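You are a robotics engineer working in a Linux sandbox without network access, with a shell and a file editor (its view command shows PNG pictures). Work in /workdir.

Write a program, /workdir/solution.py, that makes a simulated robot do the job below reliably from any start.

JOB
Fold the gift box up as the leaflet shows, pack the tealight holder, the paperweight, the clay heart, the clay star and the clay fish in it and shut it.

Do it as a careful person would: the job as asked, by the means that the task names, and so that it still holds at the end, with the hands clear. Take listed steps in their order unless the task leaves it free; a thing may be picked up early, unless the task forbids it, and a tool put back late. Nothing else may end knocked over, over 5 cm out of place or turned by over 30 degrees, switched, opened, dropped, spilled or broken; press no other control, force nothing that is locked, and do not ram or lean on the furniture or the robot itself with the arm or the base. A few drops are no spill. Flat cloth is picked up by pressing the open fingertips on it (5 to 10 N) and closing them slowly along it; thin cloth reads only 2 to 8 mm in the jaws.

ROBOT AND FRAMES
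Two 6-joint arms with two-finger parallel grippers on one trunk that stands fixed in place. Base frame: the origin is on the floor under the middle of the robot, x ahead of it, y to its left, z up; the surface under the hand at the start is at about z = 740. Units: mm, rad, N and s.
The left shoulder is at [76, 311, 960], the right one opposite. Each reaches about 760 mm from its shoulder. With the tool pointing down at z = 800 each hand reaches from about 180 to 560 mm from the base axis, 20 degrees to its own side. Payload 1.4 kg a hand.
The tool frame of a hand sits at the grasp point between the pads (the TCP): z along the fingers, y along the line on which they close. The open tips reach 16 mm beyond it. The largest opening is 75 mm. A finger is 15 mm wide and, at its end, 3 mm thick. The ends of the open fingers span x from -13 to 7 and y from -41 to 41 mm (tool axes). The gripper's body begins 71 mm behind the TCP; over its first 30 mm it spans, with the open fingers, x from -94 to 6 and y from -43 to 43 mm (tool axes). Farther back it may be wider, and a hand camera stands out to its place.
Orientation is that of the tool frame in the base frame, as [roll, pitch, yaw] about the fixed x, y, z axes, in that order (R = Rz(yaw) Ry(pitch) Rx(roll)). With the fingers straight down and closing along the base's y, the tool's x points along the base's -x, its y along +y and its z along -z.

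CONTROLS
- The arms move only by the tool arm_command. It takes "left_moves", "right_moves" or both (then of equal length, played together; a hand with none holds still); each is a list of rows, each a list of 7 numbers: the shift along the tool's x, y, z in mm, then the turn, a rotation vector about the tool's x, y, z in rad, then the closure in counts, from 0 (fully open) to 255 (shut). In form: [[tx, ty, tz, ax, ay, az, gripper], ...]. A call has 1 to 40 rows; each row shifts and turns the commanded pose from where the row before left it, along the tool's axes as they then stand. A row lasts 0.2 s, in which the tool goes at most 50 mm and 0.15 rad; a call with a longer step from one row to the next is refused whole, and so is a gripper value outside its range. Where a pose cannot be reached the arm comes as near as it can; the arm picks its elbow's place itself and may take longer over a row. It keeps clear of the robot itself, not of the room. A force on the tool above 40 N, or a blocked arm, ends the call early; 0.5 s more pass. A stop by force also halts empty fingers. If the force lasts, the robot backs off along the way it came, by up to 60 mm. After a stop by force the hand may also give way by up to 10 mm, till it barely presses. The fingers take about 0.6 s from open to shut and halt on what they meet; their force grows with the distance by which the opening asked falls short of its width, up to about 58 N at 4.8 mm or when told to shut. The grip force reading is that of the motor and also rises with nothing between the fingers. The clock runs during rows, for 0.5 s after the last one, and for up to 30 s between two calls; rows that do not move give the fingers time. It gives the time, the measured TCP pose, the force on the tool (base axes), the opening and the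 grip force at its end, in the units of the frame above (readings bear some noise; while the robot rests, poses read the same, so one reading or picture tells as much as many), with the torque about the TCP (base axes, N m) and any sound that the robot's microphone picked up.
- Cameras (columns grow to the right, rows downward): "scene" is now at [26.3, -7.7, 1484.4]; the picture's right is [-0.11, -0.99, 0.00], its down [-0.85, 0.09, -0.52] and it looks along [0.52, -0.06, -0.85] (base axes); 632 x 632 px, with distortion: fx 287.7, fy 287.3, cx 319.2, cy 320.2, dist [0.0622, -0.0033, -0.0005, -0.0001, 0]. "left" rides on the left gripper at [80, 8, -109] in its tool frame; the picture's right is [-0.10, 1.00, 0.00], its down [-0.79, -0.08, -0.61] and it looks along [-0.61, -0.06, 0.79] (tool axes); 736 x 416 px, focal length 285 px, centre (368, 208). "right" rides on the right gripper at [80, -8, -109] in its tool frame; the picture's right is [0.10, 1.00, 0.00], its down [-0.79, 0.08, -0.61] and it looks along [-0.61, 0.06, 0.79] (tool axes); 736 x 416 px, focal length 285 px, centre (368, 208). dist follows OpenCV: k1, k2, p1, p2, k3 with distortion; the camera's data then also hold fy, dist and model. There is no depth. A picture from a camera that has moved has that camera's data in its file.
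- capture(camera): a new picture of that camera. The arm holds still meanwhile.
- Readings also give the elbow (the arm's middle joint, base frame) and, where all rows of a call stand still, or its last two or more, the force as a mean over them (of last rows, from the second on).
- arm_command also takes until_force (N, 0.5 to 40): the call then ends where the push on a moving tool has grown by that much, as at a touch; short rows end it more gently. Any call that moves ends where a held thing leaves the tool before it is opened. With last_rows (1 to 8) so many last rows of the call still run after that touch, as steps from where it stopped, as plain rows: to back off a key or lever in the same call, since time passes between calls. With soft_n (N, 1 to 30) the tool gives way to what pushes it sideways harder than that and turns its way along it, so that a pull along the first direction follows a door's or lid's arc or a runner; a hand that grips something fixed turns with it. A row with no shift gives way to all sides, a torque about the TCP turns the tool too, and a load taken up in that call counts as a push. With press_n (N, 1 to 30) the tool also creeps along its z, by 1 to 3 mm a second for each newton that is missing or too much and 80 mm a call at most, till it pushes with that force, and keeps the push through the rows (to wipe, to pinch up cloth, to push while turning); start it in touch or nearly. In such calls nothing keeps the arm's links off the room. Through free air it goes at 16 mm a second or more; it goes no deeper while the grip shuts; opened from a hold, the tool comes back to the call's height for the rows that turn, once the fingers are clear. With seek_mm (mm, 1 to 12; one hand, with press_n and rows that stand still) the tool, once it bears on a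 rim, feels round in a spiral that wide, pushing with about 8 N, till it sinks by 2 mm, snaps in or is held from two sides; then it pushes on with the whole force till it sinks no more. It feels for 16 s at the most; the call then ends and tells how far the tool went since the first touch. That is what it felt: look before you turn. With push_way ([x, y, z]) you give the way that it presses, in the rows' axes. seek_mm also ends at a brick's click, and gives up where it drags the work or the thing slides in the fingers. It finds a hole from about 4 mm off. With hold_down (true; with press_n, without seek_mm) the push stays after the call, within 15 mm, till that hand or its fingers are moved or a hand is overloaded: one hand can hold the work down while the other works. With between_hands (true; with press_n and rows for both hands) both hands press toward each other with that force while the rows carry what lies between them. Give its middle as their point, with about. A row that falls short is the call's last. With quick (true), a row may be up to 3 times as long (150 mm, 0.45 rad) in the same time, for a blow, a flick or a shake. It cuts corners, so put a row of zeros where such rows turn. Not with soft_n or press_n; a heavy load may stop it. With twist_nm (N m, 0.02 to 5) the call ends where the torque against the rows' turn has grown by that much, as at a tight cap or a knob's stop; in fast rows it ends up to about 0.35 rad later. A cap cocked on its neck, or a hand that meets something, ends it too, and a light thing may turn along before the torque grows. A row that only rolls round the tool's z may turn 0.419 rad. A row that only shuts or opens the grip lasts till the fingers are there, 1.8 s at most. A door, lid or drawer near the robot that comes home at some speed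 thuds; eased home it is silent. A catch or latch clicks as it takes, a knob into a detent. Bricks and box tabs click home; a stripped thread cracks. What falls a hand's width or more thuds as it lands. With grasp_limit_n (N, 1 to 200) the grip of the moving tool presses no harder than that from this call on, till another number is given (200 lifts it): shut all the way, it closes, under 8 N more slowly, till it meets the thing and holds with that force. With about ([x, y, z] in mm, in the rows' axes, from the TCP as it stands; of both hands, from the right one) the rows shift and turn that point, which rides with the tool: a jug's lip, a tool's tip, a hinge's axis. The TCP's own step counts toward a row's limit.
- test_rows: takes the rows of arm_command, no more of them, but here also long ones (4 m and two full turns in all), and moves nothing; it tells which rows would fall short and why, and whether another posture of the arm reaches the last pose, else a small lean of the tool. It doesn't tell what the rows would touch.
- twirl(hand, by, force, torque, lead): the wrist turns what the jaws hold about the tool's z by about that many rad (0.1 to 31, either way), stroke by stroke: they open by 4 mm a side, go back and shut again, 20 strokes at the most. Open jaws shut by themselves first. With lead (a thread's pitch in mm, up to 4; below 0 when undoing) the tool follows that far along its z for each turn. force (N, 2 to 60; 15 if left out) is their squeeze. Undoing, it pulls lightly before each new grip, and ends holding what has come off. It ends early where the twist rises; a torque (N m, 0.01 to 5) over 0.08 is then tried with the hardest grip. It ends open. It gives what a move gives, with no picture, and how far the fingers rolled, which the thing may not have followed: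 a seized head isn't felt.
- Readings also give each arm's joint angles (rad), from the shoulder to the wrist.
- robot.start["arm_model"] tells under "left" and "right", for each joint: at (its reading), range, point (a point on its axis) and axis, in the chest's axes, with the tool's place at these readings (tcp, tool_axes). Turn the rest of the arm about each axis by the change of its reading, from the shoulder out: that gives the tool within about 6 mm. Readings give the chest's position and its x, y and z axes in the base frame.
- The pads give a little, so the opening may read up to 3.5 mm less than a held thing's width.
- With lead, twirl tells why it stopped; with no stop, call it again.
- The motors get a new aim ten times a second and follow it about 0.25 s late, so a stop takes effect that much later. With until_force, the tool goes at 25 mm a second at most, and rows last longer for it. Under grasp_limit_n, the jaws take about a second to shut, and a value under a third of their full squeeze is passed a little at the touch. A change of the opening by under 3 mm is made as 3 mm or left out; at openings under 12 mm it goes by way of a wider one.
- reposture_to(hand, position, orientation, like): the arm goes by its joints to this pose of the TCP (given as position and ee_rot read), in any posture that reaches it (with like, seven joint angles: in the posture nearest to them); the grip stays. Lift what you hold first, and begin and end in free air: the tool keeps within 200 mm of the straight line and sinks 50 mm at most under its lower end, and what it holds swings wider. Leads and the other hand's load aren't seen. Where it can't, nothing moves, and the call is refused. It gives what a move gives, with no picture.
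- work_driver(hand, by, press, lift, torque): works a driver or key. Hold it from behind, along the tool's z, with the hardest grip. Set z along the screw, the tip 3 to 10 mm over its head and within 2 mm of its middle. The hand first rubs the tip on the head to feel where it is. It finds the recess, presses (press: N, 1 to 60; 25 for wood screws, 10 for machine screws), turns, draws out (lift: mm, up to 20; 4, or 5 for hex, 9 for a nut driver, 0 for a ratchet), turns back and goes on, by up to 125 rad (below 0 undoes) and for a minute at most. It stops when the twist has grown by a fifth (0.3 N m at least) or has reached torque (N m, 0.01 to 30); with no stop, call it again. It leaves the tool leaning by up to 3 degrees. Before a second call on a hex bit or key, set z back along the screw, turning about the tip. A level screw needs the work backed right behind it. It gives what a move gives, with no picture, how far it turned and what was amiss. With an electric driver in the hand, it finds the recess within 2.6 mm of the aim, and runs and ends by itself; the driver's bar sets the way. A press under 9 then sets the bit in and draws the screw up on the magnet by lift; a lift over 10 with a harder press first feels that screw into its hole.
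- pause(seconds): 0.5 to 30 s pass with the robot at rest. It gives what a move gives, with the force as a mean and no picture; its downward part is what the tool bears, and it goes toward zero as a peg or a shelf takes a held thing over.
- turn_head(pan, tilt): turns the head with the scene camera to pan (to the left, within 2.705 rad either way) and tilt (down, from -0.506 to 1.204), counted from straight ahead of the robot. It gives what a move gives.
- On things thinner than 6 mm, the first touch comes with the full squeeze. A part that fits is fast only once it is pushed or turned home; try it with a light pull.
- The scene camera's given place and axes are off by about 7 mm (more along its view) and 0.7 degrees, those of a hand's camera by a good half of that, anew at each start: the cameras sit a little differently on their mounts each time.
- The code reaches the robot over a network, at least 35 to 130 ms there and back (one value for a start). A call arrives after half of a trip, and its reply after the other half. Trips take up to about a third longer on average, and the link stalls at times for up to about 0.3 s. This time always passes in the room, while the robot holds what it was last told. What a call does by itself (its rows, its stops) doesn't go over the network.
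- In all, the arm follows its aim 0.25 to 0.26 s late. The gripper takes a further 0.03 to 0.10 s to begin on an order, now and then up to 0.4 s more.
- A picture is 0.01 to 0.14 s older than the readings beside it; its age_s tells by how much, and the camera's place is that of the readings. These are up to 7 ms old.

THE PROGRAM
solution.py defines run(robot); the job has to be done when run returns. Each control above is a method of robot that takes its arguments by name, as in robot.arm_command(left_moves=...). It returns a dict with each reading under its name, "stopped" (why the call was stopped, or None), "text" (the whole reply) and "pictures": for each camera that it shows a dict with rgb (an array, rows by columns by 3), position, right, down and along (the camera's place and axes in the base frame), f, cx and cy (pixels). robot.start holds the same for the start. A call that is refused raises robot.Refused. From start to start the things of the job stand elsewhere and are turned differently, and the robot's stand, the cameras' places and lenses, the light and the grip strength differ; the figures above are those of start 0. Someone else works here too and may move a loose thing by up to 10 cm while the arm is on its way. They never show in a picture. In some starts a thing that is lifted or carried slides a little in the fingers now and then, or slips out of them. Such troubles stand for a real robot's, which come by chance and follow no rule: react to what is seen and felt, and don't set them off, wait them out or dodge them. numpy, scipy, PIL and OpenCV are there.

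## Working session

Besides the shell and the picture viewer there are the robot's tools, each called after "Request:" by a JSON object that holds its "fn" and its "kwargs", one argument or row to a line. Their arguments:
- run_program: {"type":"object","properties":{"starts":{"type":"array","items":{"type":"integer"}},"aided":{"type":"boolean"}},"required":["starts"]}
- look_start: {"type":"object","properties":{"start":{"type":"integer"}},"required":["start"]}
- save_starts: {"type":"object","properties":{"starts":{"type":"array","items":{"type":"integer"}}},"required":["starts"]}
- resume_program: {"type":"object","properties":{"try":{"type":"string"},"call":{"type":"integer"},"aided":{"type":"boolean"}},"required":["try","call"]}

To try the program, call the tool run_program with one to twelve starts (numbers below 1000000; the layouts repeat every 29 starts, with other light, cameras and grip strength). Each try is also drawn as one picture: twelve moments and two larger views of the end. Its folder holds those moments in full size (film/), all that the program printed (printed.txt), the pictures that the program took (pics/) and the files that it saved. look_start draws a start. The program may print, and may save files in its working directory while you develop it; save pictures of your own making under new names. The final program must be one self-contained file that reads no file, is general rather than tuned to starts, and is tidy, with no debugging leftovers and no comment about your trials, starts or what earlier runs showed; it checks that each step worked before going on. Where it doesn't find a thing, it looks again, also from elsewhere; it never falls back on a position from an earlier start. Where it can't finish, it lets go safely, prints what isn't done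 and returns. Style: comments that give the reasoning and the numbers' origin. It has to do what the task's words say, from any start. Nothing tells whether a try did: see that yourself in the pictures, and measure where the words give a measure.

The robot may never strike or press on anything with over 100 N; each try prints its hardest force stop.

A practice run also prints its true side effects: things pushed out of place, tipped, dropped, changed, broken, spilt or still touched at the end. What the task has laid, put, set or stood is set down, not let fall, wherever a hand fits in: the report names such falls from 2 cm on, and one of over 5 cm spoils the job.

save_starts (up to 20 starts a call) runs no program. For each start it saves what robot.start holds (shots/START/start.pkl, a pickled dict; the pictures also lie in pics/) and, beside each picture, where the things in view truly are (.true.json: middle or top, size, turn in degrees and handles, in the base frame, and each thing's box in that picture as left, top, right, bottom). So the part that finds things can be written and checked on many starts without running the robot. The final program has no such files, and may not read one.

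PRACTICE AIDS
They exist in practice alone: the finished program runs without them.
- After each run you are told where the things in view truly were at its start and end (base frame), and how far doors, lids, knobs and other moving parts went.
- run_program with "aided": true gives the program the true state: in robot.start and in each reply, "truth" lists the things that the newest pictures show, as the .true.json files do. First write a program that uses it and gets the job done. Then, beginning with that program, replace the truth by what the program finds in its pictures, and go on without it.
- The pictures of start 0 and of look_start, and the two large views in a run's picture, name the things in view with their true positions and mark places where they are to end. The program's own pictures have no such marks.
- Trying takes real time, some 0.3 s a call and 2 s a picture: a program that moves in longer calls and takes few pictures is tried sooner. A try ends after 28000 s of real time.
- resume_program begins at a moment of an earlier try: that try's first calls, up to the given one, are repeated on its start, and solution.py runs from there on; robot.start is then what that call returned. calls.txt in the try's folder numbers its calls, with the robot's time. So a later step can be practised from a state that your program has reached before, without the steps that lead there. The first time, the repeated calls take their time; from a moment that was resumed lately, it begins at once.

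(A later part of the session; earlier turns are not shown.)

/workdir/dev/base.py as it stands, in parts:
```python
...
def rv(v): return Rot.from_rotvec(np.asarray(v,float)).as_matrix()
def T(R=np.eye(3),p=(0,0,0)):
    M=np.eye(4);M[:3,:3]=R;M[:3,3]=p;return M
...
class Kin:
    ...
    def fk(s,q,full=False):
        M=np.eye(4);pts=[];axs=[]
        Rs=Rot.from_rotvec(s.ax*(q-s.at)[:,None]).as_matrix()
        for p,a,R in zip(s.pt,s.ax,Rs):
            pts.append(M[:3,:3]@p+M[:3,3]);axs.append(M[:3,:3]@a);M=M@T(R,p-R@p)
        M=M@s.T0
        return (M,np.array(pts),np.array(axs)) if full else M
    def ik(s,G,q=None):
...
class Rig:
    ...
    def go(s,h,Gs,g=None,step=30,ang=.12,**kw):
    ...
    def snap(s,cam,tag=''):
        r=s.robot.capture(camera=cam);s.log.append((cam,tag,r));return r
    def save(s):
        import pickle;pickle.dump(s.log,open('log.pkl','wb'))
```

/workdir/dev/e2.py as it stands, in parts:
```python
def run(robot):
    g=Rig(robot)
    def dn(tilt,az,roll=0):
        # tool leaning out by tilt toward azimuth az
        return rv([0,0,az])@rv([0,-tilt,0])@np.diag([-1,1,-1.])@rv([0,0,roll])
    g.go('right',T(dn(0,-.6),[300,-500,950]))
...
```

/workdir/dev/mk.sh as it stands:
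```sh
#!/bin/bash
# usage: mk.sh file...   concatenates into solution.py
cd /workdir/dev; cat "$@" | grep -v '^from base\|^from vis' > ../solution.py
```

View /workdir/tmp/m.png

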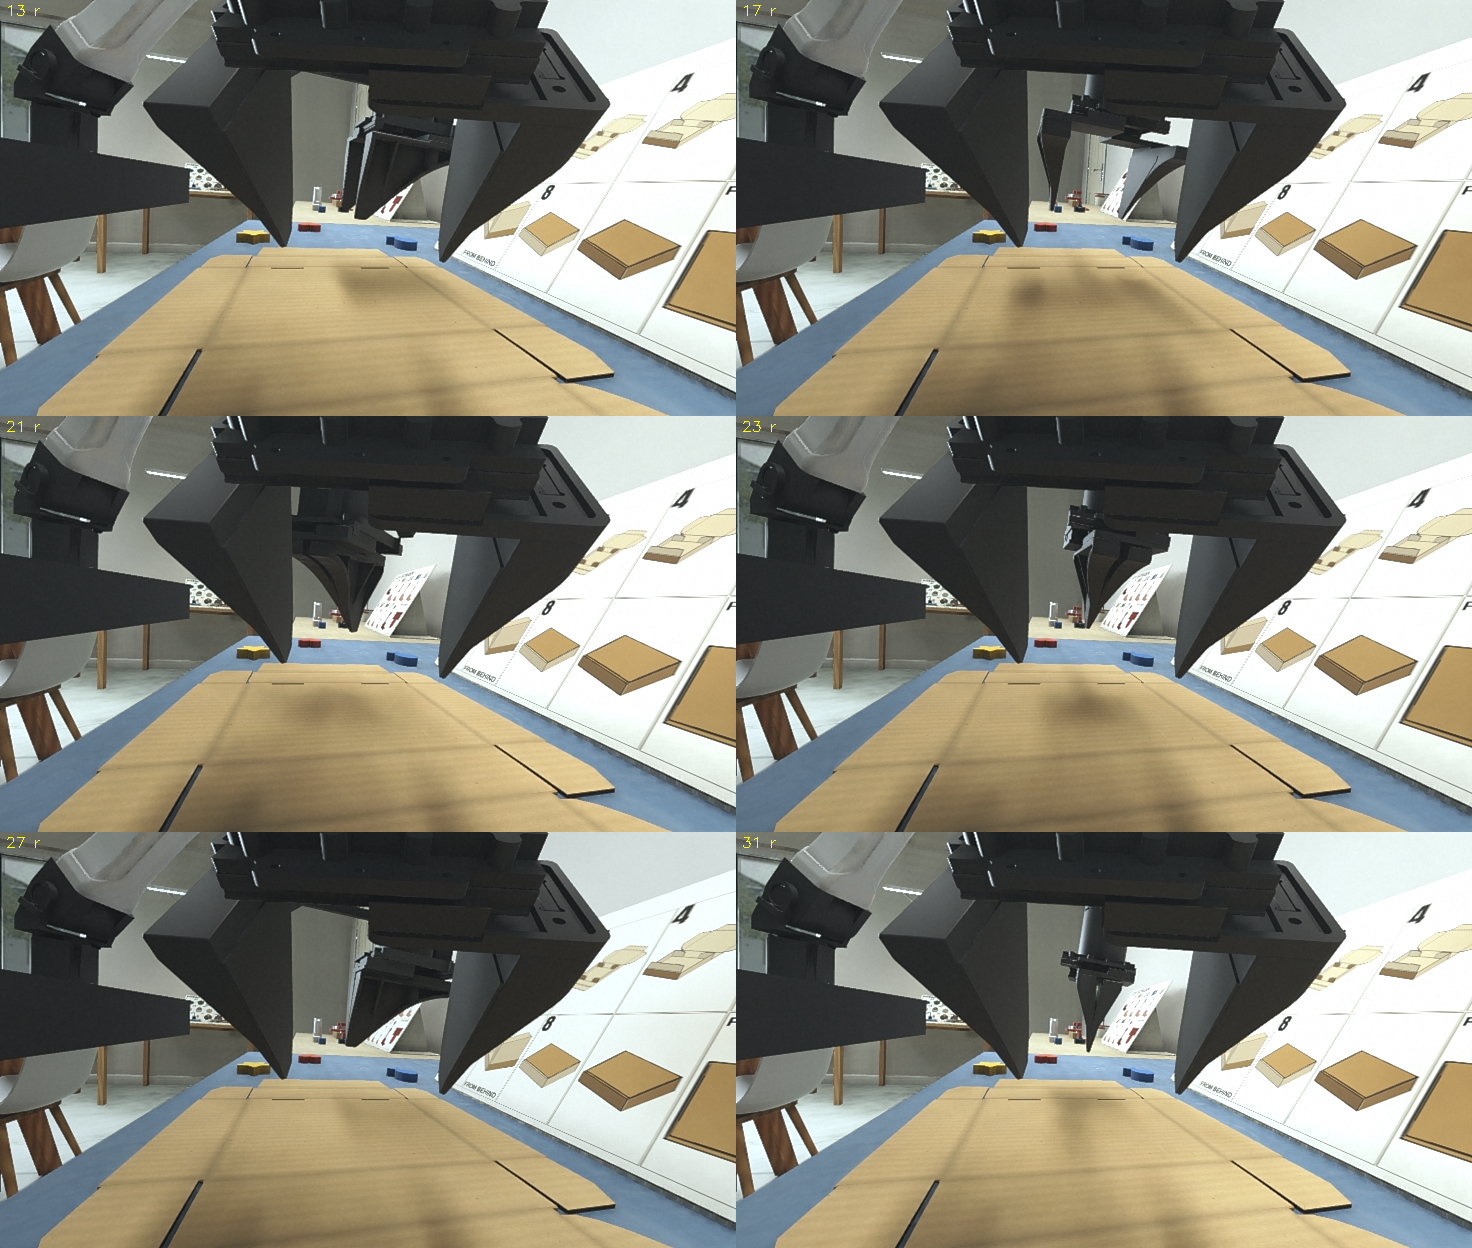

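```bash
cd /workdir; python3 - <<'E'
import pickle,numpy as np,cv2
L=pickle.load(open('runs/005_start18/log.pkl','rb'))
ims=[]
for i in (13,17,19,21,23,27,29,31):
    im=L[i][2]['pictures']['right']['rgb'][::-1,::-1][70:235,285:465]
    im=(255*(im/255.)**.5).astype(np.uint8)
    ims.append(cv2.resize(im,None,fx=2.2,fy=2.2,interpolation=cv2.INTER_CUBIC))
cv2.imwrite('tmp/m.png',np.vstack([np.hstack(ims[:4]),np.hstack(ims[4:])])[:,:,::-1])
print(L[13][2]['text']);print(L[13][2].keys());print(L[13][2]['truth'][:2])
E
```

```text
taken
dict_keys(['stopped', 'text', 'taken', 'truth', 'pictures'])
[{'name': 'gift box', 'centre': [412.0, 99.0, 741.0], 'size': [193.0, 173.0, 3.0], 'yaw': -178.0, 'tilt': 0, 'foot_top_z': [740.0, 743.0]}, {'name': 'tealight holder', 'centre': [312.0, -414.0, 749.0], 'size': [55.0, 55.0, 19.0], 'yaw': 127.0, 'tilt': 0, 'foot_top_z': [740.0, 759.0]}]
```

View /workdir/tmp/m.png

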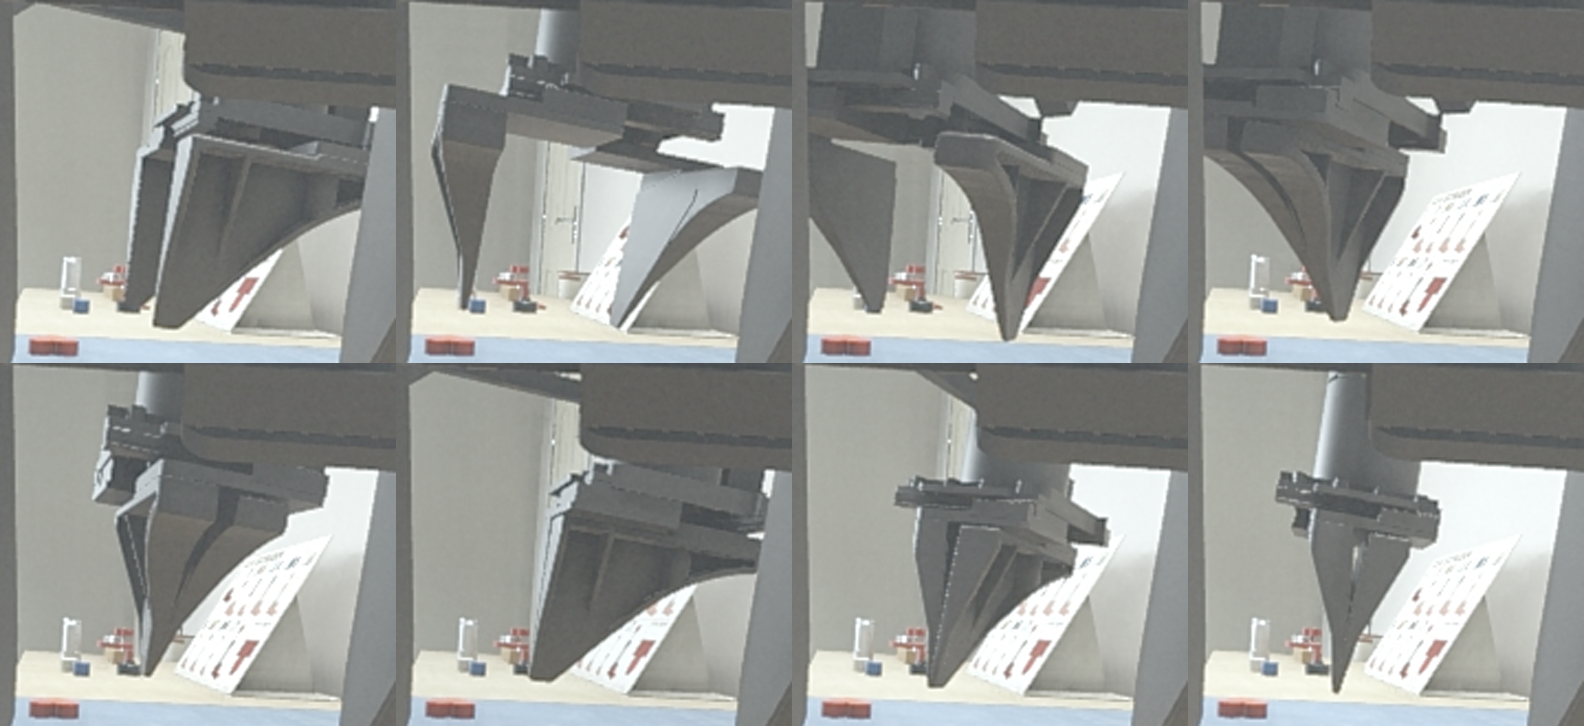

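```bash
cd /workdir; cat > tmp/rect.py <<'E'
import pickle,numpy as np,cv2,json,sys
sys.path.insert(0,'dev')
from base import *
def proj(p,P):
    d=np.asarray(P,float)-p['position'];z=d@np.array(p['along']);x=d@np.array(p['right'])/z;y=d@np.array(p['down'])/z
    if 'dist' in p:
        k1,k2,p1,p2,k3=p['dist'];r=x*x+y*y;s=1+k1*r+k2*r*r+k3*r**3
        x,y=x*s+2*p1*x*y+p2*(r+2*x*x),y*s+p1*(r+2*y*y)+2*p2*x*y
    return np.stack([p['f']*x+p['cx'],p.get('fy',p['f'])*y+p['cy']],-1)
def rect(p,B,s=2):
    Y,X=np.meshgrid(np.arange(230,-380,-1/s),np.arange(170,-170,-1/s))
    P=np.stack([X,Y,X*0+2.7],-1)@B[:3,:3].T+B[:3,3]
    uv=proj(p,P).astype(np.float32)
    return cv2.remap(p['rgb'],uv[...,0],uv[...,1],cv2.INTER_CUBIC)
if __name__=='__main__':
    L=pickle.load(open('runs/005_start18/log.pkl','rb'))
    B=T(rv([0,0,np.radians(2)]),[412,99,740])
    cv2.imwrite('tmp/m.png',np.vstack([rect(L[i][2]['pictures'][L[i][0]],B) for i in (0,1,7)])[:,:,::-1])
E
python3 tmp/rect.py
```

```text
(no output)
```

View /workdir/tmp/m.png

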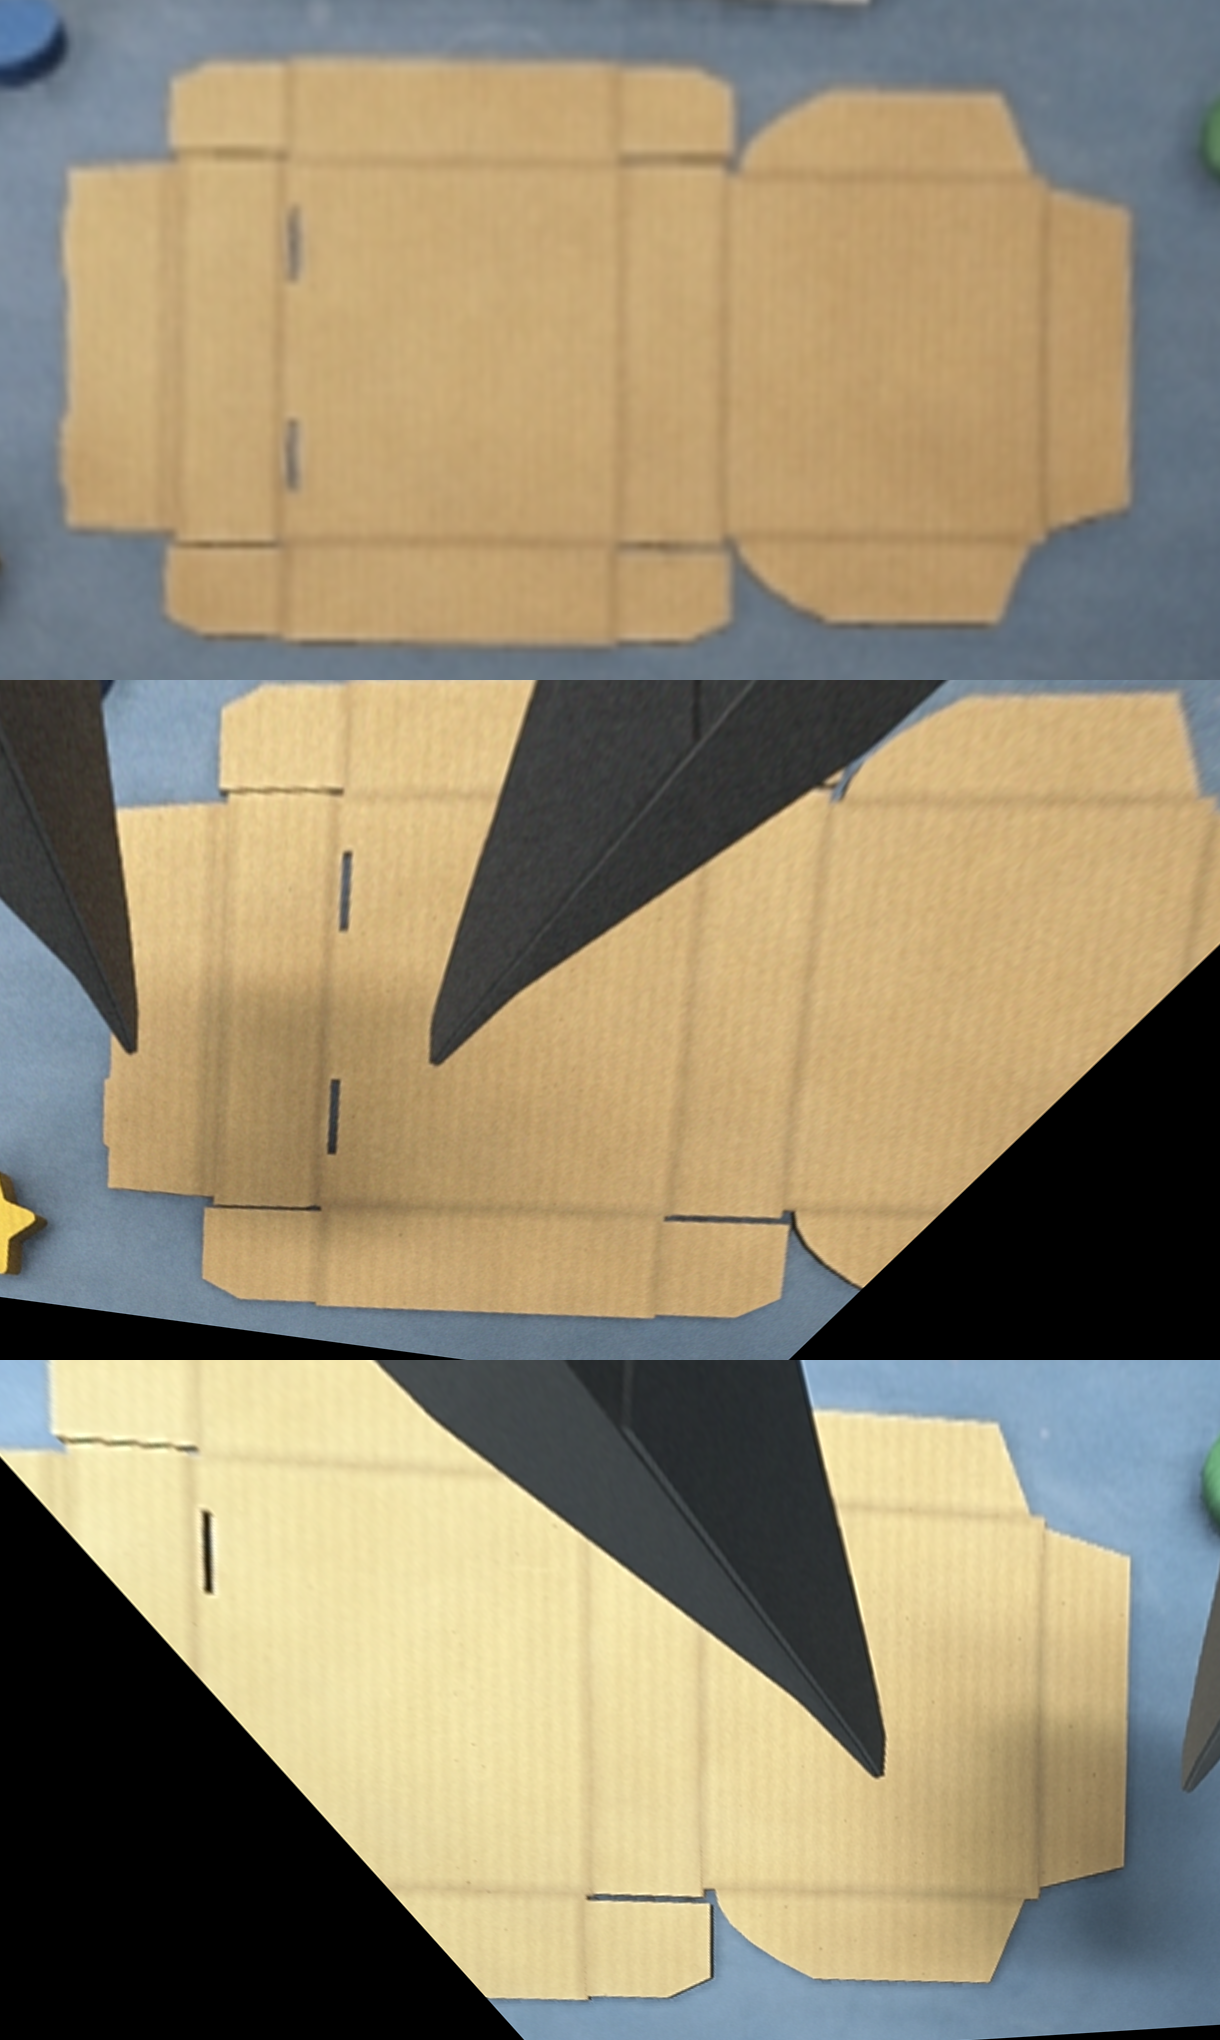

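```bash
cd /workdir; cat > dev/vis.py <<'E'
from base import *
from scipy.optimize import least_squares
TH=2.7
def half_outline(v):
    (yi,yt,xt0,xt1,xi,xi2,ye,xe,ye2,xe2,xs,yw0,yw1,xw,yw2,yw3,xl,xf0,xf1,yf,wa,wb,sx0,sx1,sy0,sy1)=v
    segs=[[(0,yi),(xt0,yi)],[(xt0+2,yt),(xt1-2,yt)],[(xt1,yi),(xi,yi),(xi2,145)],[(99,ye),(xe2,ye),(xe,ye2),(xe,84)],[(xs,83),(xs,-83)],
          [(xe,-84),(xe,-ye2),(xe2,-ye),(104,-ye)],[(wa,-152),(wb,-170),(xw,yw1),(xw,yw2),(xl,yw3)],[(xf0,-302),(xf1,yf),(0,yf)],
          [(sx0,sy0),(sx0,sy1),(sx1,sy1),(sx1,sy0),(sx0,sy0)][::-1]]
    return segs
V0=np.array([193.4,196,38,71,90.5,92,142,144.5,122,134,147.5,-145,-191.5,134,-278,-292.7,92,88,76,-343.5,107,123,36,73,77.6,82.6])
def outline(v=V0,ns=None):
    P=[];N=[];cnt=[];k=0
    for seg in half_outline(v):
        for a,b in zip(seg[:-1],seg[1:]):
            a=np.array(a,float);b=np.array(b,float);L=np.linalg.norm(b-a)
            n=ns[k] if ns else int(max(0,(L-3)//4));cnt.append(n);k+=1
            if n<1: continue
            t=(2+(np.arange(n)+.5)/n*(L-4))/L
            p=a+np.outer(t,b-a);d=(b-a)/L;nn=np.array([-d[1],d[0]])
            for sx in(1,-1): P.append(p*[sx,1]);N.append(np.tile(nn*[sx,1],(n,1)))
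    P=np.vstack(P);N=np.vstack(N)
    return np.c_[P,np.full(len(P),TH)],np.c_[N,np.zeros(len(P))],cnt
def cam_of(p):
    R=np.column_stack([p['right'],p['down'],p['along']]);return T(Rot.from_matrix(R).as_matrix(),p['position'])
def proj(p,C,P):
    d=(P-C[:3,3])@C[:3,:3];z=np.maximum(d[...,2],1);x=d[...,0]/z;y=d[...,1]/z
    if 'dist' in p:
        k1,k2,p1,p2,k3=p['dist'];r=x*x+y*y;s=1+k1*r+k2*r*r+k3*r**3
        x,y=x*s+2*p1*x*y+p2*(r+2*x*x),y*s+p1*(r+2*y*y)+2*p2*x*y
    return np.stack([p['f']*x+p['cx']-.5,p.get('fy',p['f'])*y+p['cy']-.5],-1)
def samp(im,uv):
    uv=uv.astype(np.float32);return cv2.remap(im,uv[...,0],uv[...,1],cv2.INTER_LINEAR,borderValue=np.nan if im.ndim==2 else (np.nan,)*3)
def warmth(rgb):
    f=cv2.GaussianBlur(rgb.astype(np.float32),(0,0),.7);return (f[...,0]-f[...,2])/(f[...,0]+f[...,2]+60)
def find_edges(p,W,C,P,N,reach):
    uv=proj(p,C,P);t=proj(p,C,P+np.cross([0,0,1],N))-uv;n=np.c_[t[:,1],-t[:,0]];n/=np.linalg.norm(n,axis=1,keepdims=True)+1e-9
    n*=np.sign(np.sum(n*(proj(p,C,P+N)-uv),1))[:,None]
    s=np.arange(-reach-3,reach+3.1,.5);pr=samp(W,uv[:,None]+n[:,None]*s[None,:,None])
    f=p['rgb'].astype(np.float32);D=samp(cv2.GaussianBlur(f[...,0]-.6*f[...,2],(0,0),.7),uv[:,None]+n[:,None]*s[None,:,None])
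    i_,o_=pr[:,:-12],np.minimum(pr[:,12:],pr[:,9:-3])
    g=np.nan_to_num(D[:,4:-8]-D[:,8:-4])
    sc=np.where((i_>.05)&(o_<-.02)&(i_-o_>.15),g,0)*(1-.3*np.abs(s[6:-6])/reach)
    k=np.clip(sc.argmax(1),1,sc.shape[1]-2);r=np.arange(len(k));a,b,c=g[r,k-1],g[r,k],g[r,k+1]
    off=s[6:-6][k]+.5*np.clip(.5*(a-c)/np.minimum(a-2*b+c,-1e-6),-1,1)
    return uv+n*off[:,None],n,sc.max(1)>8
def nudge(C,x): return T(C[:3,:3]@rv(x[3:]),C[:3,3]+x[:3])
def fit_flat(p,C,P,N,reaches=(40,30,20,10,5,3,3),piv=None):
    W=warmth(p['rgb'])
    for reach in reaches:
        e,n,ok=find_edges(p,W,C,P,N,reach)
        if ok.sum()<20: return C,ok,9,e,n
        f=lambda x:np.r_[np.sum((proj(p,nudge(C,x),P[ok])-e[ok])*n[ok],1),x[:3]/30,x[3:]/.1]
        o=least_squares(f,np.zeros(6),loss='cauchy',f_scale=max(.5,reach/6),x_scale=[1,1,1,.005,.005,.005]);C=nudge(C,o.x)
    r=o.fun[:-6];ok[ok]=np.abs(r)<1.5
    return C,ok,np.sqrt(np.mean(r[np.abs(r)<1.5]**2)),e,n
E
cat > tmp/ba.py <<'E'
import sys,pickle;sys.path.insert(0,'dev')
from vis import *
L=pickle.load(open('runs/005_start18/log.pkl','rb'))
B=T(rv([0,0,np.radians(2)]),[412,99,740]);Bi=np.linalg.inv(B)
v=V0.copy();_,_,ns=outline(v)
pics=[L[i][2]['pictures'][L[i][0]] for i in range(13)];Cs=[Bi@cam_of(p) for p in pics]
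for it in range(3):
    P,N,_=outline(v,ns);D=[]
    for i,p in enumerate(pics):
        C,ok,rms,e,n=fit_flat(p,Cs[i],P,N,*([(5,3,3)] if it else []));Cs[i]=C;D.append((ok,e,n))
        if it==2:
            E=C@np.linalg.inv(Bi@cam_of(p));print(i,ok.sum(),round(rms,2),np.round(C[:3,3]-(Bi@cam_of(p))[:3,3],1),np.round(np.degrees(Rot.from_matrix(E[:3,:3]).as_rotvec()),2))
    def f(x):
        P=outline(x[:len(v)],ns)[0];r=[(x[:len(v)]-V0)/5,[(x[10]-147.6)*20,(x[19]+343.3)*3,(x[1]-195.5)*3]]
        for i,p in enumerate(pics):
            ok,e,n=D[i];r.append(np.sum((proj(p,nudge(Cs[i],x[len(v)+6*i:][:6]),P[ok])-e[ok])*n[ok],1))
        return np.concatenate(r)
    o=least_squares(f,np.r_[v,np.zeros(6*13)],loss='soft_l1',f_scale=.5,x_scale='jac',max_nfev=8);v=o.x[:len(v)]
    Cs=[nudge(C,o.x[len(v)+6*i:][:6]) for i,C in enumerate(Cs)]
print(dict(zip('yi,yt,xt0,xt1,xi,xi2,ye,xe,ye2,xe2,xs,yw0,yw1,xw,yw2,yw3,xl,xf0,xf1,yf,wa,wb,sx0,sx1,sy0,sy1'.split(','),np.round(v,1).tolist())));print(np.round(v,1).tolist())
s=2.6
Y,X=np.meshgrid(np.arange(205,-355,-1/s),np.arange(160,-160,-1/s));G=np.stack([X,Y,X*0+TH],-1)
st=[]
for p,C in zip(pics[1:],Cs[1:]):
    im=samp(p['rgb'].astype(np.float32),proj(p,C,G));im[im.max(2)<75]=np.nan;im*=180/np.nanpercentile(im[...,0],70);st.append(im)
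im=np.nan_to_num(np.nanmedian(st,0)).clip(0,255).astype(np.uint8)
for x,y,_ in outline(v,ns)[0]: im[int(round((160-x)*s)),int(round((205-y)*s))]=(255,0,0)
cv2.imwrite('tmp/m.png',im[:,:,::-1])
E
time python3 tmp/ba.py 2>&1 | grep -v -i warn
```

```text
  im=np.nan_to_num(np.nanmedian(st,0)).clip(0,255).astype(np.uint8)
0 346 0.15 [-2.7 -2.9  5. ] [-0.38 -0.49  0.48]
1 214 0.18 [10.9 -1.3  8.8] [2.8  4.05 2.31]
2 272 0.16 [13.   2.1  8.3] [4.33 2.96 2.23]
3 133 0.18 [ 7.6 -2.1  8.7] [1.96 4.82 2.36]
4 158 0.2 [11.  -2.   9.1] [2.68 4.26 2.29]
5 50 0.64 [ -4.1 -12.1 -52. ] [-0.66 -8.78  2.15]
6 133 0.15 [7.9 4.4 6.4] [3.61 4.06 2.51]
7 197 0.16 [13.6 -2.8  1.8] [-2.58  1.69  0.92]
8 271 0.15 [14.4 -2.5  1.6] [-3.32  0.67  1.02]
9 112 0.17 [12.3 -2.4  2.7] [-2.94  1.84  0.78]
10 78 0.65 [ 3.7 11.5  6.5] [-7.41 -1.17 -0.79]
11 138 0.13 [15.2 -2.6  0.8] [-3.77  0.01  0.89]
12 124 0.12 [11.5 -1.4  3. ] [-3.46  1.    0.61]
{'yi': 192.8, 'yt': 195.8, 'xt0': 38.0, 'xt1': 71.0, 'xi': 91.0, 'xi2': 93.8, 'ye': 142.5, 'xe': 145.7, 'ye2': 122.4, 'xe2': 135.6, 'xs': 147.6, 'yw0': -145.0, 'yw1': -191.6, 'xw': 135.1, 'yw2': -278.0, 'yw3': -294.9, 'xl': 92.7, 'xf0': 87.3, 'xf1': 75.7, 'yf': -344.2, 'wa': 109.9, 'wb': 124.0, 'sx0': 36.0, 'sx1': 73.0, 'sy0': 77.1, 'sy1': 81.5}
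[192.8, 195.8, 38.0, 71.0, 91.0, 93.8, 142.5, 145.7, 122.4, 135.6, 147.6, -145.0, -191.6, 135.1, -278.0, -294.9, 92.7, 87.3, 75.7, -344.2, 109.9, 124.0, 36.0, 73.0, 77.1, 81.5]
real	0m5.783s
user	0m6.115s
sys	0m1.085s
```

View /workdir/tmp/m.png

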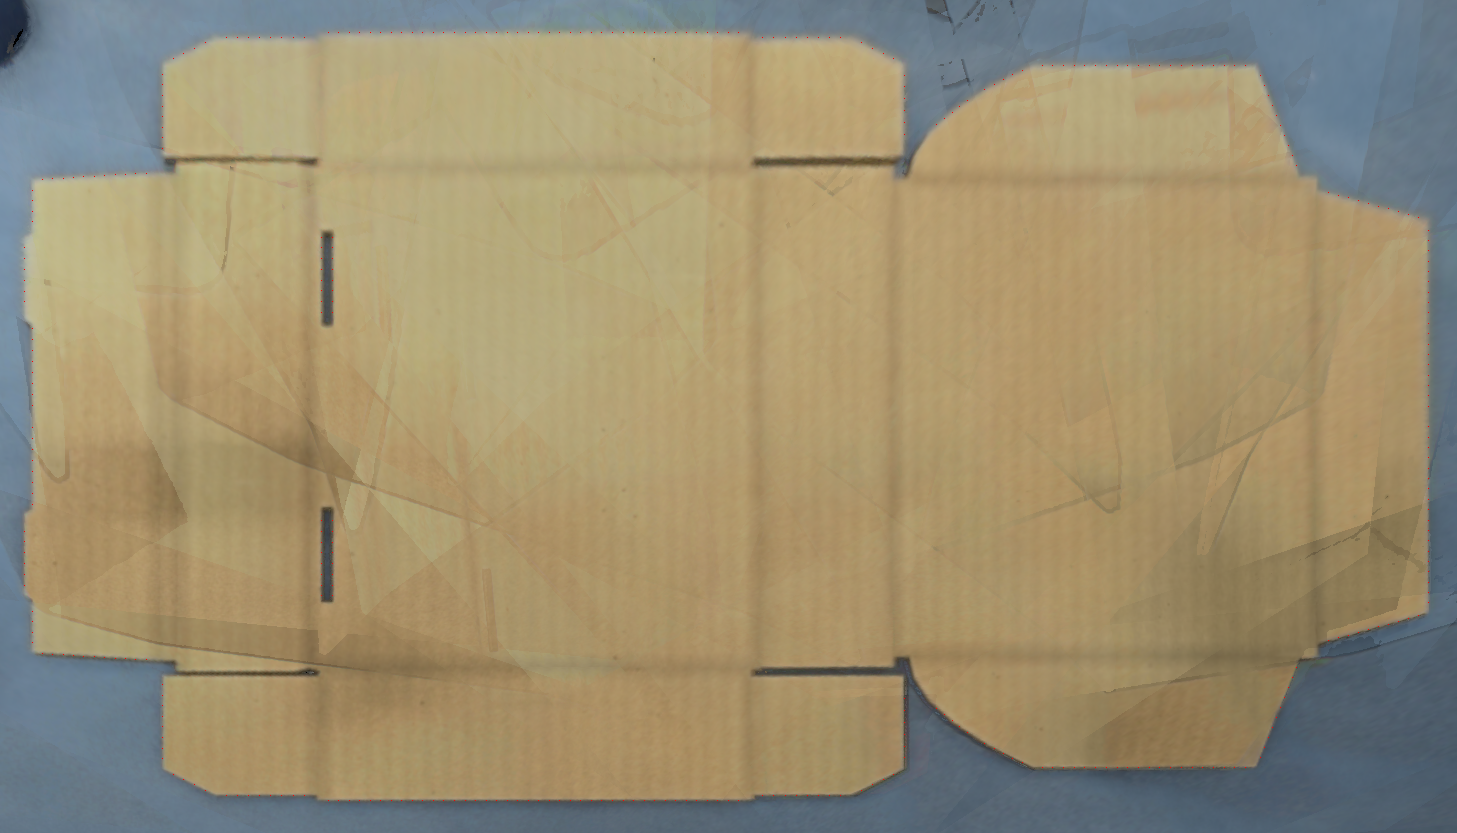

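```bash
cd /workdir; sed -i 's/^V0=.*/V0=np.array([192.8,195.8,38,71,91,93.8,142.5,145.7,122.4,135.6,147.6,-145,-191.6,135.1,-278,-294.9,92.7,87.3,75.7,-344.2,109.9,124,36,73,77.1,81.5])/' dev/vis.py
python3 - <<'E'
s=open('/workdir/dev/base.py').read()
s=s.replace("r=s.robot.capture(camera=cam);s.log.append((cam,tag,r));return r","r=s.robot.capture(camera=cam);r['reading']={k:v for k,v in s.r.items() if k.startswith(('left_','right_','time'))};s.log.append((cam,tag,r));return r")
s+='''def dn(tilt,az,roll=0):
    return rv([0,0,az])@rv([0,-tilt,0])@np.diag([-1,1,-1.])@rv([0,0,roll])
'''
open('/workdir/dev/base.py','w').write(s)
E
cat > dev/e3.py <<'E'
def run(robot):
    g=Rig(robot);rng=np.random.default_rng(1)
    b=[t for t in robot.start['truth'] if t['name']=='gift box'][0]
    c=np.array(b['centre'])
    park={'left':T(dn(0,.6),[300,500,950]),'right':T(dn(0,-.6),[300,-500,950])}
    for h in park: g.go(h,park[h])
    g.snap('scene')
    for h,sg in(('left',1),('right',-1)):
        K=Kin(robot.start,h);n=0
        while n<22:
            p=c+[rng.uniform(-150,110),rng.uniform(-100,200) if sg>0 else rng.uniform(-330,30),rng.uniform(70,170)]
            R=rv([*rng.uniform(-.55,.55,2),0])@dn(0,rng.uniform(-1.9,1.9)-sg*.4)
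            G=T(R,p);q,e=K.ik(G)
            if e>.5 or np.min(np.minimum(q-K.lim[:,0],K.lim[:,1]-q))<.1: continue
            cam=p+R@[80,0,-109];al=R@[-.4,0,.92];hit=cam+al*(740-cam[2])/al[2]
            if abs(hit[0]-c[0])>130 or not -300<hit[1]-c[1]<150 or cam[2]<830: continue
            if abs(q[5])>1.8: continue
            q0=np.array(g.r[h+'_joint angles'])[K.J];m=int(np.abs(q-q0).max()/.3)+1
            Gs=[K.fk(q0+(q-q0)*i/m) for i in range(1,m+1)]
            if min(x[2,3] for x in Gs)<800: continue
            g.go(h,Gs);g.snap(h);g.log[-1][2]['cmd']=g.cmd[h];n+=1
        q0=np.array(g.r[h+'_joint angles'])[K.J];q=K.ik(park[h])[0]
        G=g.cmd[h].copy();G[2,3]=920;g.go(h,G)
        g.go(h,[K.fk(q0+(q-q0)*i/6) for i in range(2,7)])
    g.save()
E
dev/mk.sh base.py e3.py
```

```text
(no output)
```

Request:
{"fn": "run_program", "kwargs": {
  "starts": [18,28],
  "aided": true
}}

```text
start 18: the program ran to its end; ended at 156 s after 95 calls; force stops 0; side effects: none; picture: runs/006_start18/film.png
truly, at the start (base frame, mm): gift box middle [412.0, 99.0, 741.0], turned -178.0 degrees; tealight holder middle [312.0, -414.0, 749.0], turned 127.0 degrees; gift box inside top [412.0, 97.0, 743.0], turned -178.0 degrees; paperweight middle [535.0, -299.0, 749.0], turned -63.0 degrees; clay heart middle [388.0, 496.0, 748.0], turned 177.0 degrees; clay star middle [292.0, 346.0, 748.0], turned -171.0 degrees; clay fish middle [554.0, 331.0, 748.0], turned 111.0 degrees; gift box right lid wing middle [307.0, -127.0, 741.0], turned to 0.0 degrees (shut 90.0, open 0.0); gift box right back ear middle [294.0, -17.0, 741.0], turned to 0.0 degrees (shut 90.0, open 0.0); gift box lid middle [419.0, -121.0, 741.0], turned to 0.0 degrees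 (shut 90.0, open 0.0); gift box back wall middle [416.0, -14.0, 741.0], turned to -0.0 degrees (shut 90.0, open 0.0); gift box lid flap middle [422.0, -223.0, 741.0], turned to 0.0 degrees (shut 90.0, open 0.0); gift box right side middle [290.0, 95.0, 741.0], turned to 0.0 degrees (shut 90.0, open 0.0); gift box left lid wing middle [531.0, -120.0, 741.0], turned to 0.0 degrees (shut 90.0, open 0.0); gift box left back ear middle [538.0, -9.0, 741.0], turned to 0.0 degrees (shut 90.0, open 0.0); gift box left side middle [534.0, 102.0, 741.0], turned to 0.0 degrees (shut 90.0, open 0.0)
truly, at the end (base frame, mm): gift box middle [412.0, 99.0, 741.0], turned -178.0 degrees; tealight holder middle [312.0, -414.0, 749.0], turned 127.0 degrees; gift box inside top [412.0, 97.0, 743.0], turned -178.0 degrees; paperweight middle [535.0, -299.0, 749.0], turned -63.0 degrees; clay heart middle [388.0, 496.0, 748.0], turned 177.0 degrees; clay star middle [292.0, 346.0, 748.0], turned -171.0 degrees; clay fish middle [554.0, 331.0, 748.0], turned 111.0 degrees; gift box inner wall middle [407.0, 268.0, 741.0], turned to -0.0 degrees (shut 90.0, open 0.0); gift box wall top middle [408.0, 240.0, 741.0], turned to -0.0 degrees (shut 90.0, open 0.0); gift box right front ear middle [287.0, 207.0, 741.0], turned to -0.0 degrees (shut 90.0, open 0.0); gift box front wall middle [409.0, 211.0, 741.0], turned to -0.0 degrees (shut 90.0, open 0.0); gift box lid flap middle [422.0, -223.0, 741.0], turned to 0.0 degrees (shut 90.0, open 0.0); gift box left front ear middle [531.0, 215.0, 741.0], turned to -0.0 degrees (shut 90.0, open 0.0); gift box right lid wing middle [307.0, -127.0, 741.0], turned to 0.0 degrees (shut 90.0, open 0.0); gift box right side middle [290.0, 95.0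, 741.0], turned to 0.0 degrees (shut 90.0, open 0.0); gift box lid middle [419.0, -121.0, 741.0], turned to 0.0 degrees (shut 90.0, open 0.0)
truly, parts that move: gift box right lid wing turns from 90 (shut) to 0 (open) degrees: 0 at the start, 0 to 0 on the way, 0 at the end; gift box right back ear turns from 90 (shut) to 0 (open) degrees: 0 at the start, 0 to 0 on the way, 0 at the end; gift box lid turns from 90 (shut) to 0 (open) degrees: 0 at the start, 0 to 0 on the way, 0 at the end; gift box back wall turns from 90 (shut) to 0 (open) degrees: -0 at the start, -0 to -0 on the way, -0 at the end; gift box lid flap turns from 90 (shut) to 0 (open) degrees: 0 at the start, 0 to 0 on the way, 0 at the end; gift box right side turns from 90 (shut) to 0 (open) degrees: 0 at the start, 0 to 0 on the way, 0 at the end; gift box left lid wing turns from 90 (shut) to 0 (open) degrees: 0 at the start, 0 to 0 on the way, 0 at the end; gift box left back ear turns from 90 (shut) to 0 (open) degrees: 0 at the start, 0 to 0 on the way, 0 at the end

start 28: the program ran to its end; ended at 168 s after 95 calls; force stops 0; side effects: none; picture: runs/006_start28/film.png
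truly, at the start (base frame, mm): gift box middle [429.0, 85.0, 741.0], turned 177.0 degrees; tealight holder middle [461.0, -331.0, 749.0], turned 76.0 degrees; gift box inside top [429.0, 84.0, 743.0], turned 177.0 degrees; paperweight middle [574.0, -389.0, 749.0], turned 76.0 degrees; clay heart middle [447.0, 422.0, 748.0], turned -128.0 degrees; clay star middle [476.0, 515.0, 748.0], turned 178.0 degrees; clay fish middle [336.0, 341.0, 748.0], turned 55.0 degrees; gift box right front ear middle [313.0, 204.0, 741.0], turned to -0.0 degrees (shut 90.0, open 0.0); gift box inner wall middle [437.0, 255.0, 741.0], turned to -0.0 degrees (shut 90.0, open 0.0); gift box wall top middle [436.0, 226.0, 741.0], turned to -0.0 degrees (shut 90.0, open 0.0); gift box front wall middle [434.0, 197.0, 741.0], turned to -0.0 degrees (shut 90.0, open 0.0); gift box right side middle [307.0, 91.0, 741.0], turned to 0.0 degrees (shut 90.0, open 0.0); gift box left front ear middle [556.0, 191.0, 741.0], turned to -0.0 degrees (shut 90.0, open 0.0); gift box lid flap middle [413.0, -236.0, 741.0], turned to 0.0 degrees (shut 90.0, open 0.0); gift box left side middle [551.0, 79.0, 741.0], turned to 0.0 degrees (shut 90.0, open 0.0); gift box right back ear middle [301.0, -20.0, 741.0], turned to 0.0 degrees (shut 90.0, open 0.0)
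truly, at the end (base frame, mm): gift box middle [429.0, 85.0, 741.0], turned 177.0 degrees; tealight holder middle [461.0, -331.0, 749.0], turned 76.0 degrees; gift box inside top [429.0, 84.0, 743.0], turned 177.0 degrees; paperweight middle [574.0, -389.0, 749.0], turned 76.0 degrees; clay heart middle [447.0, 422.0, 748.0], turned -128.0 degrees; clay star middle [476.0, 515.0, 748.0], turned 178.0 degrees; clay fish middle [336.0, 341.0, 748.0], turned 55.0 degrees; gift box inner wall middle [437.0, 255.0, 741.0], turned to -0.0 degrees (shut 90.0, open 0.0); gift box lid flap middle [413.0, -236.0, 741.0], turned to 0.0 degrees (shut 90.0, open 0.0); gift box right front ear middle [313.0, 204.0, 741.0], turned to -0.0 degrees (shut 90.0, open 0.0); gift box wall top middle [436.0, 226.0, 741.0], turned to -0.0 degrees (shut 90.0, open 0.0); gift box front wall middle [434.0, 197.0, 741.0], turned to -0.0 degrees (shut 90.0, open 0.0); gift box right lid wing middle [306.0, -131.0, 741.0], turned to 0.0 degrees (shut 90.0, open 0.0); gift box lid middle [418.0, -134.0, 741.0], turned to 0.0 degrees (shut 90.0, open 0.0); gift box left front ear middle [556.0, 191.0, 741.0], turned to -0.0 degrees (shut 90.0, open 0.0)
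truly, parts that move: gift box right front ear turns from 90 (shut) to 0 (open) degrees: -0 at the start, -0 to -0 on the way, -0 at the end; gift box inner wall turns from 90 (shut) to 0 (open) degrees: -0 at the start, -0 to -0 on the way, -0 at the end; gift box wall top turns from 90 (shut) to 0 (open) degrees: -0 at the start, -0 to -0 on the way, -0 at the end; gift box front wall turns from 90 (shut) to 0 (open) degrees: -0 at the start, -0 to -0 on the way, -0 at the end; gift box right side turns from 90 (shut) to 0 (open) degrees: 0 at the start, 0 to 0 on the way, 0 at the end; gift box left front ear turns from 90 (shut) to 0 (open) degrees: -0 at the start, -0 to -0 on the way, -0 at the end; gift box lid flap turns from 90 (shut) to 0 (open) degrees: 0 at the start, 0 to 0 on the way, 0 at the end; gift box left side turns from 90 (shut) to 0 (open) degrees: 0 at the start, 0 to 0 on the way, 0 at the end
```

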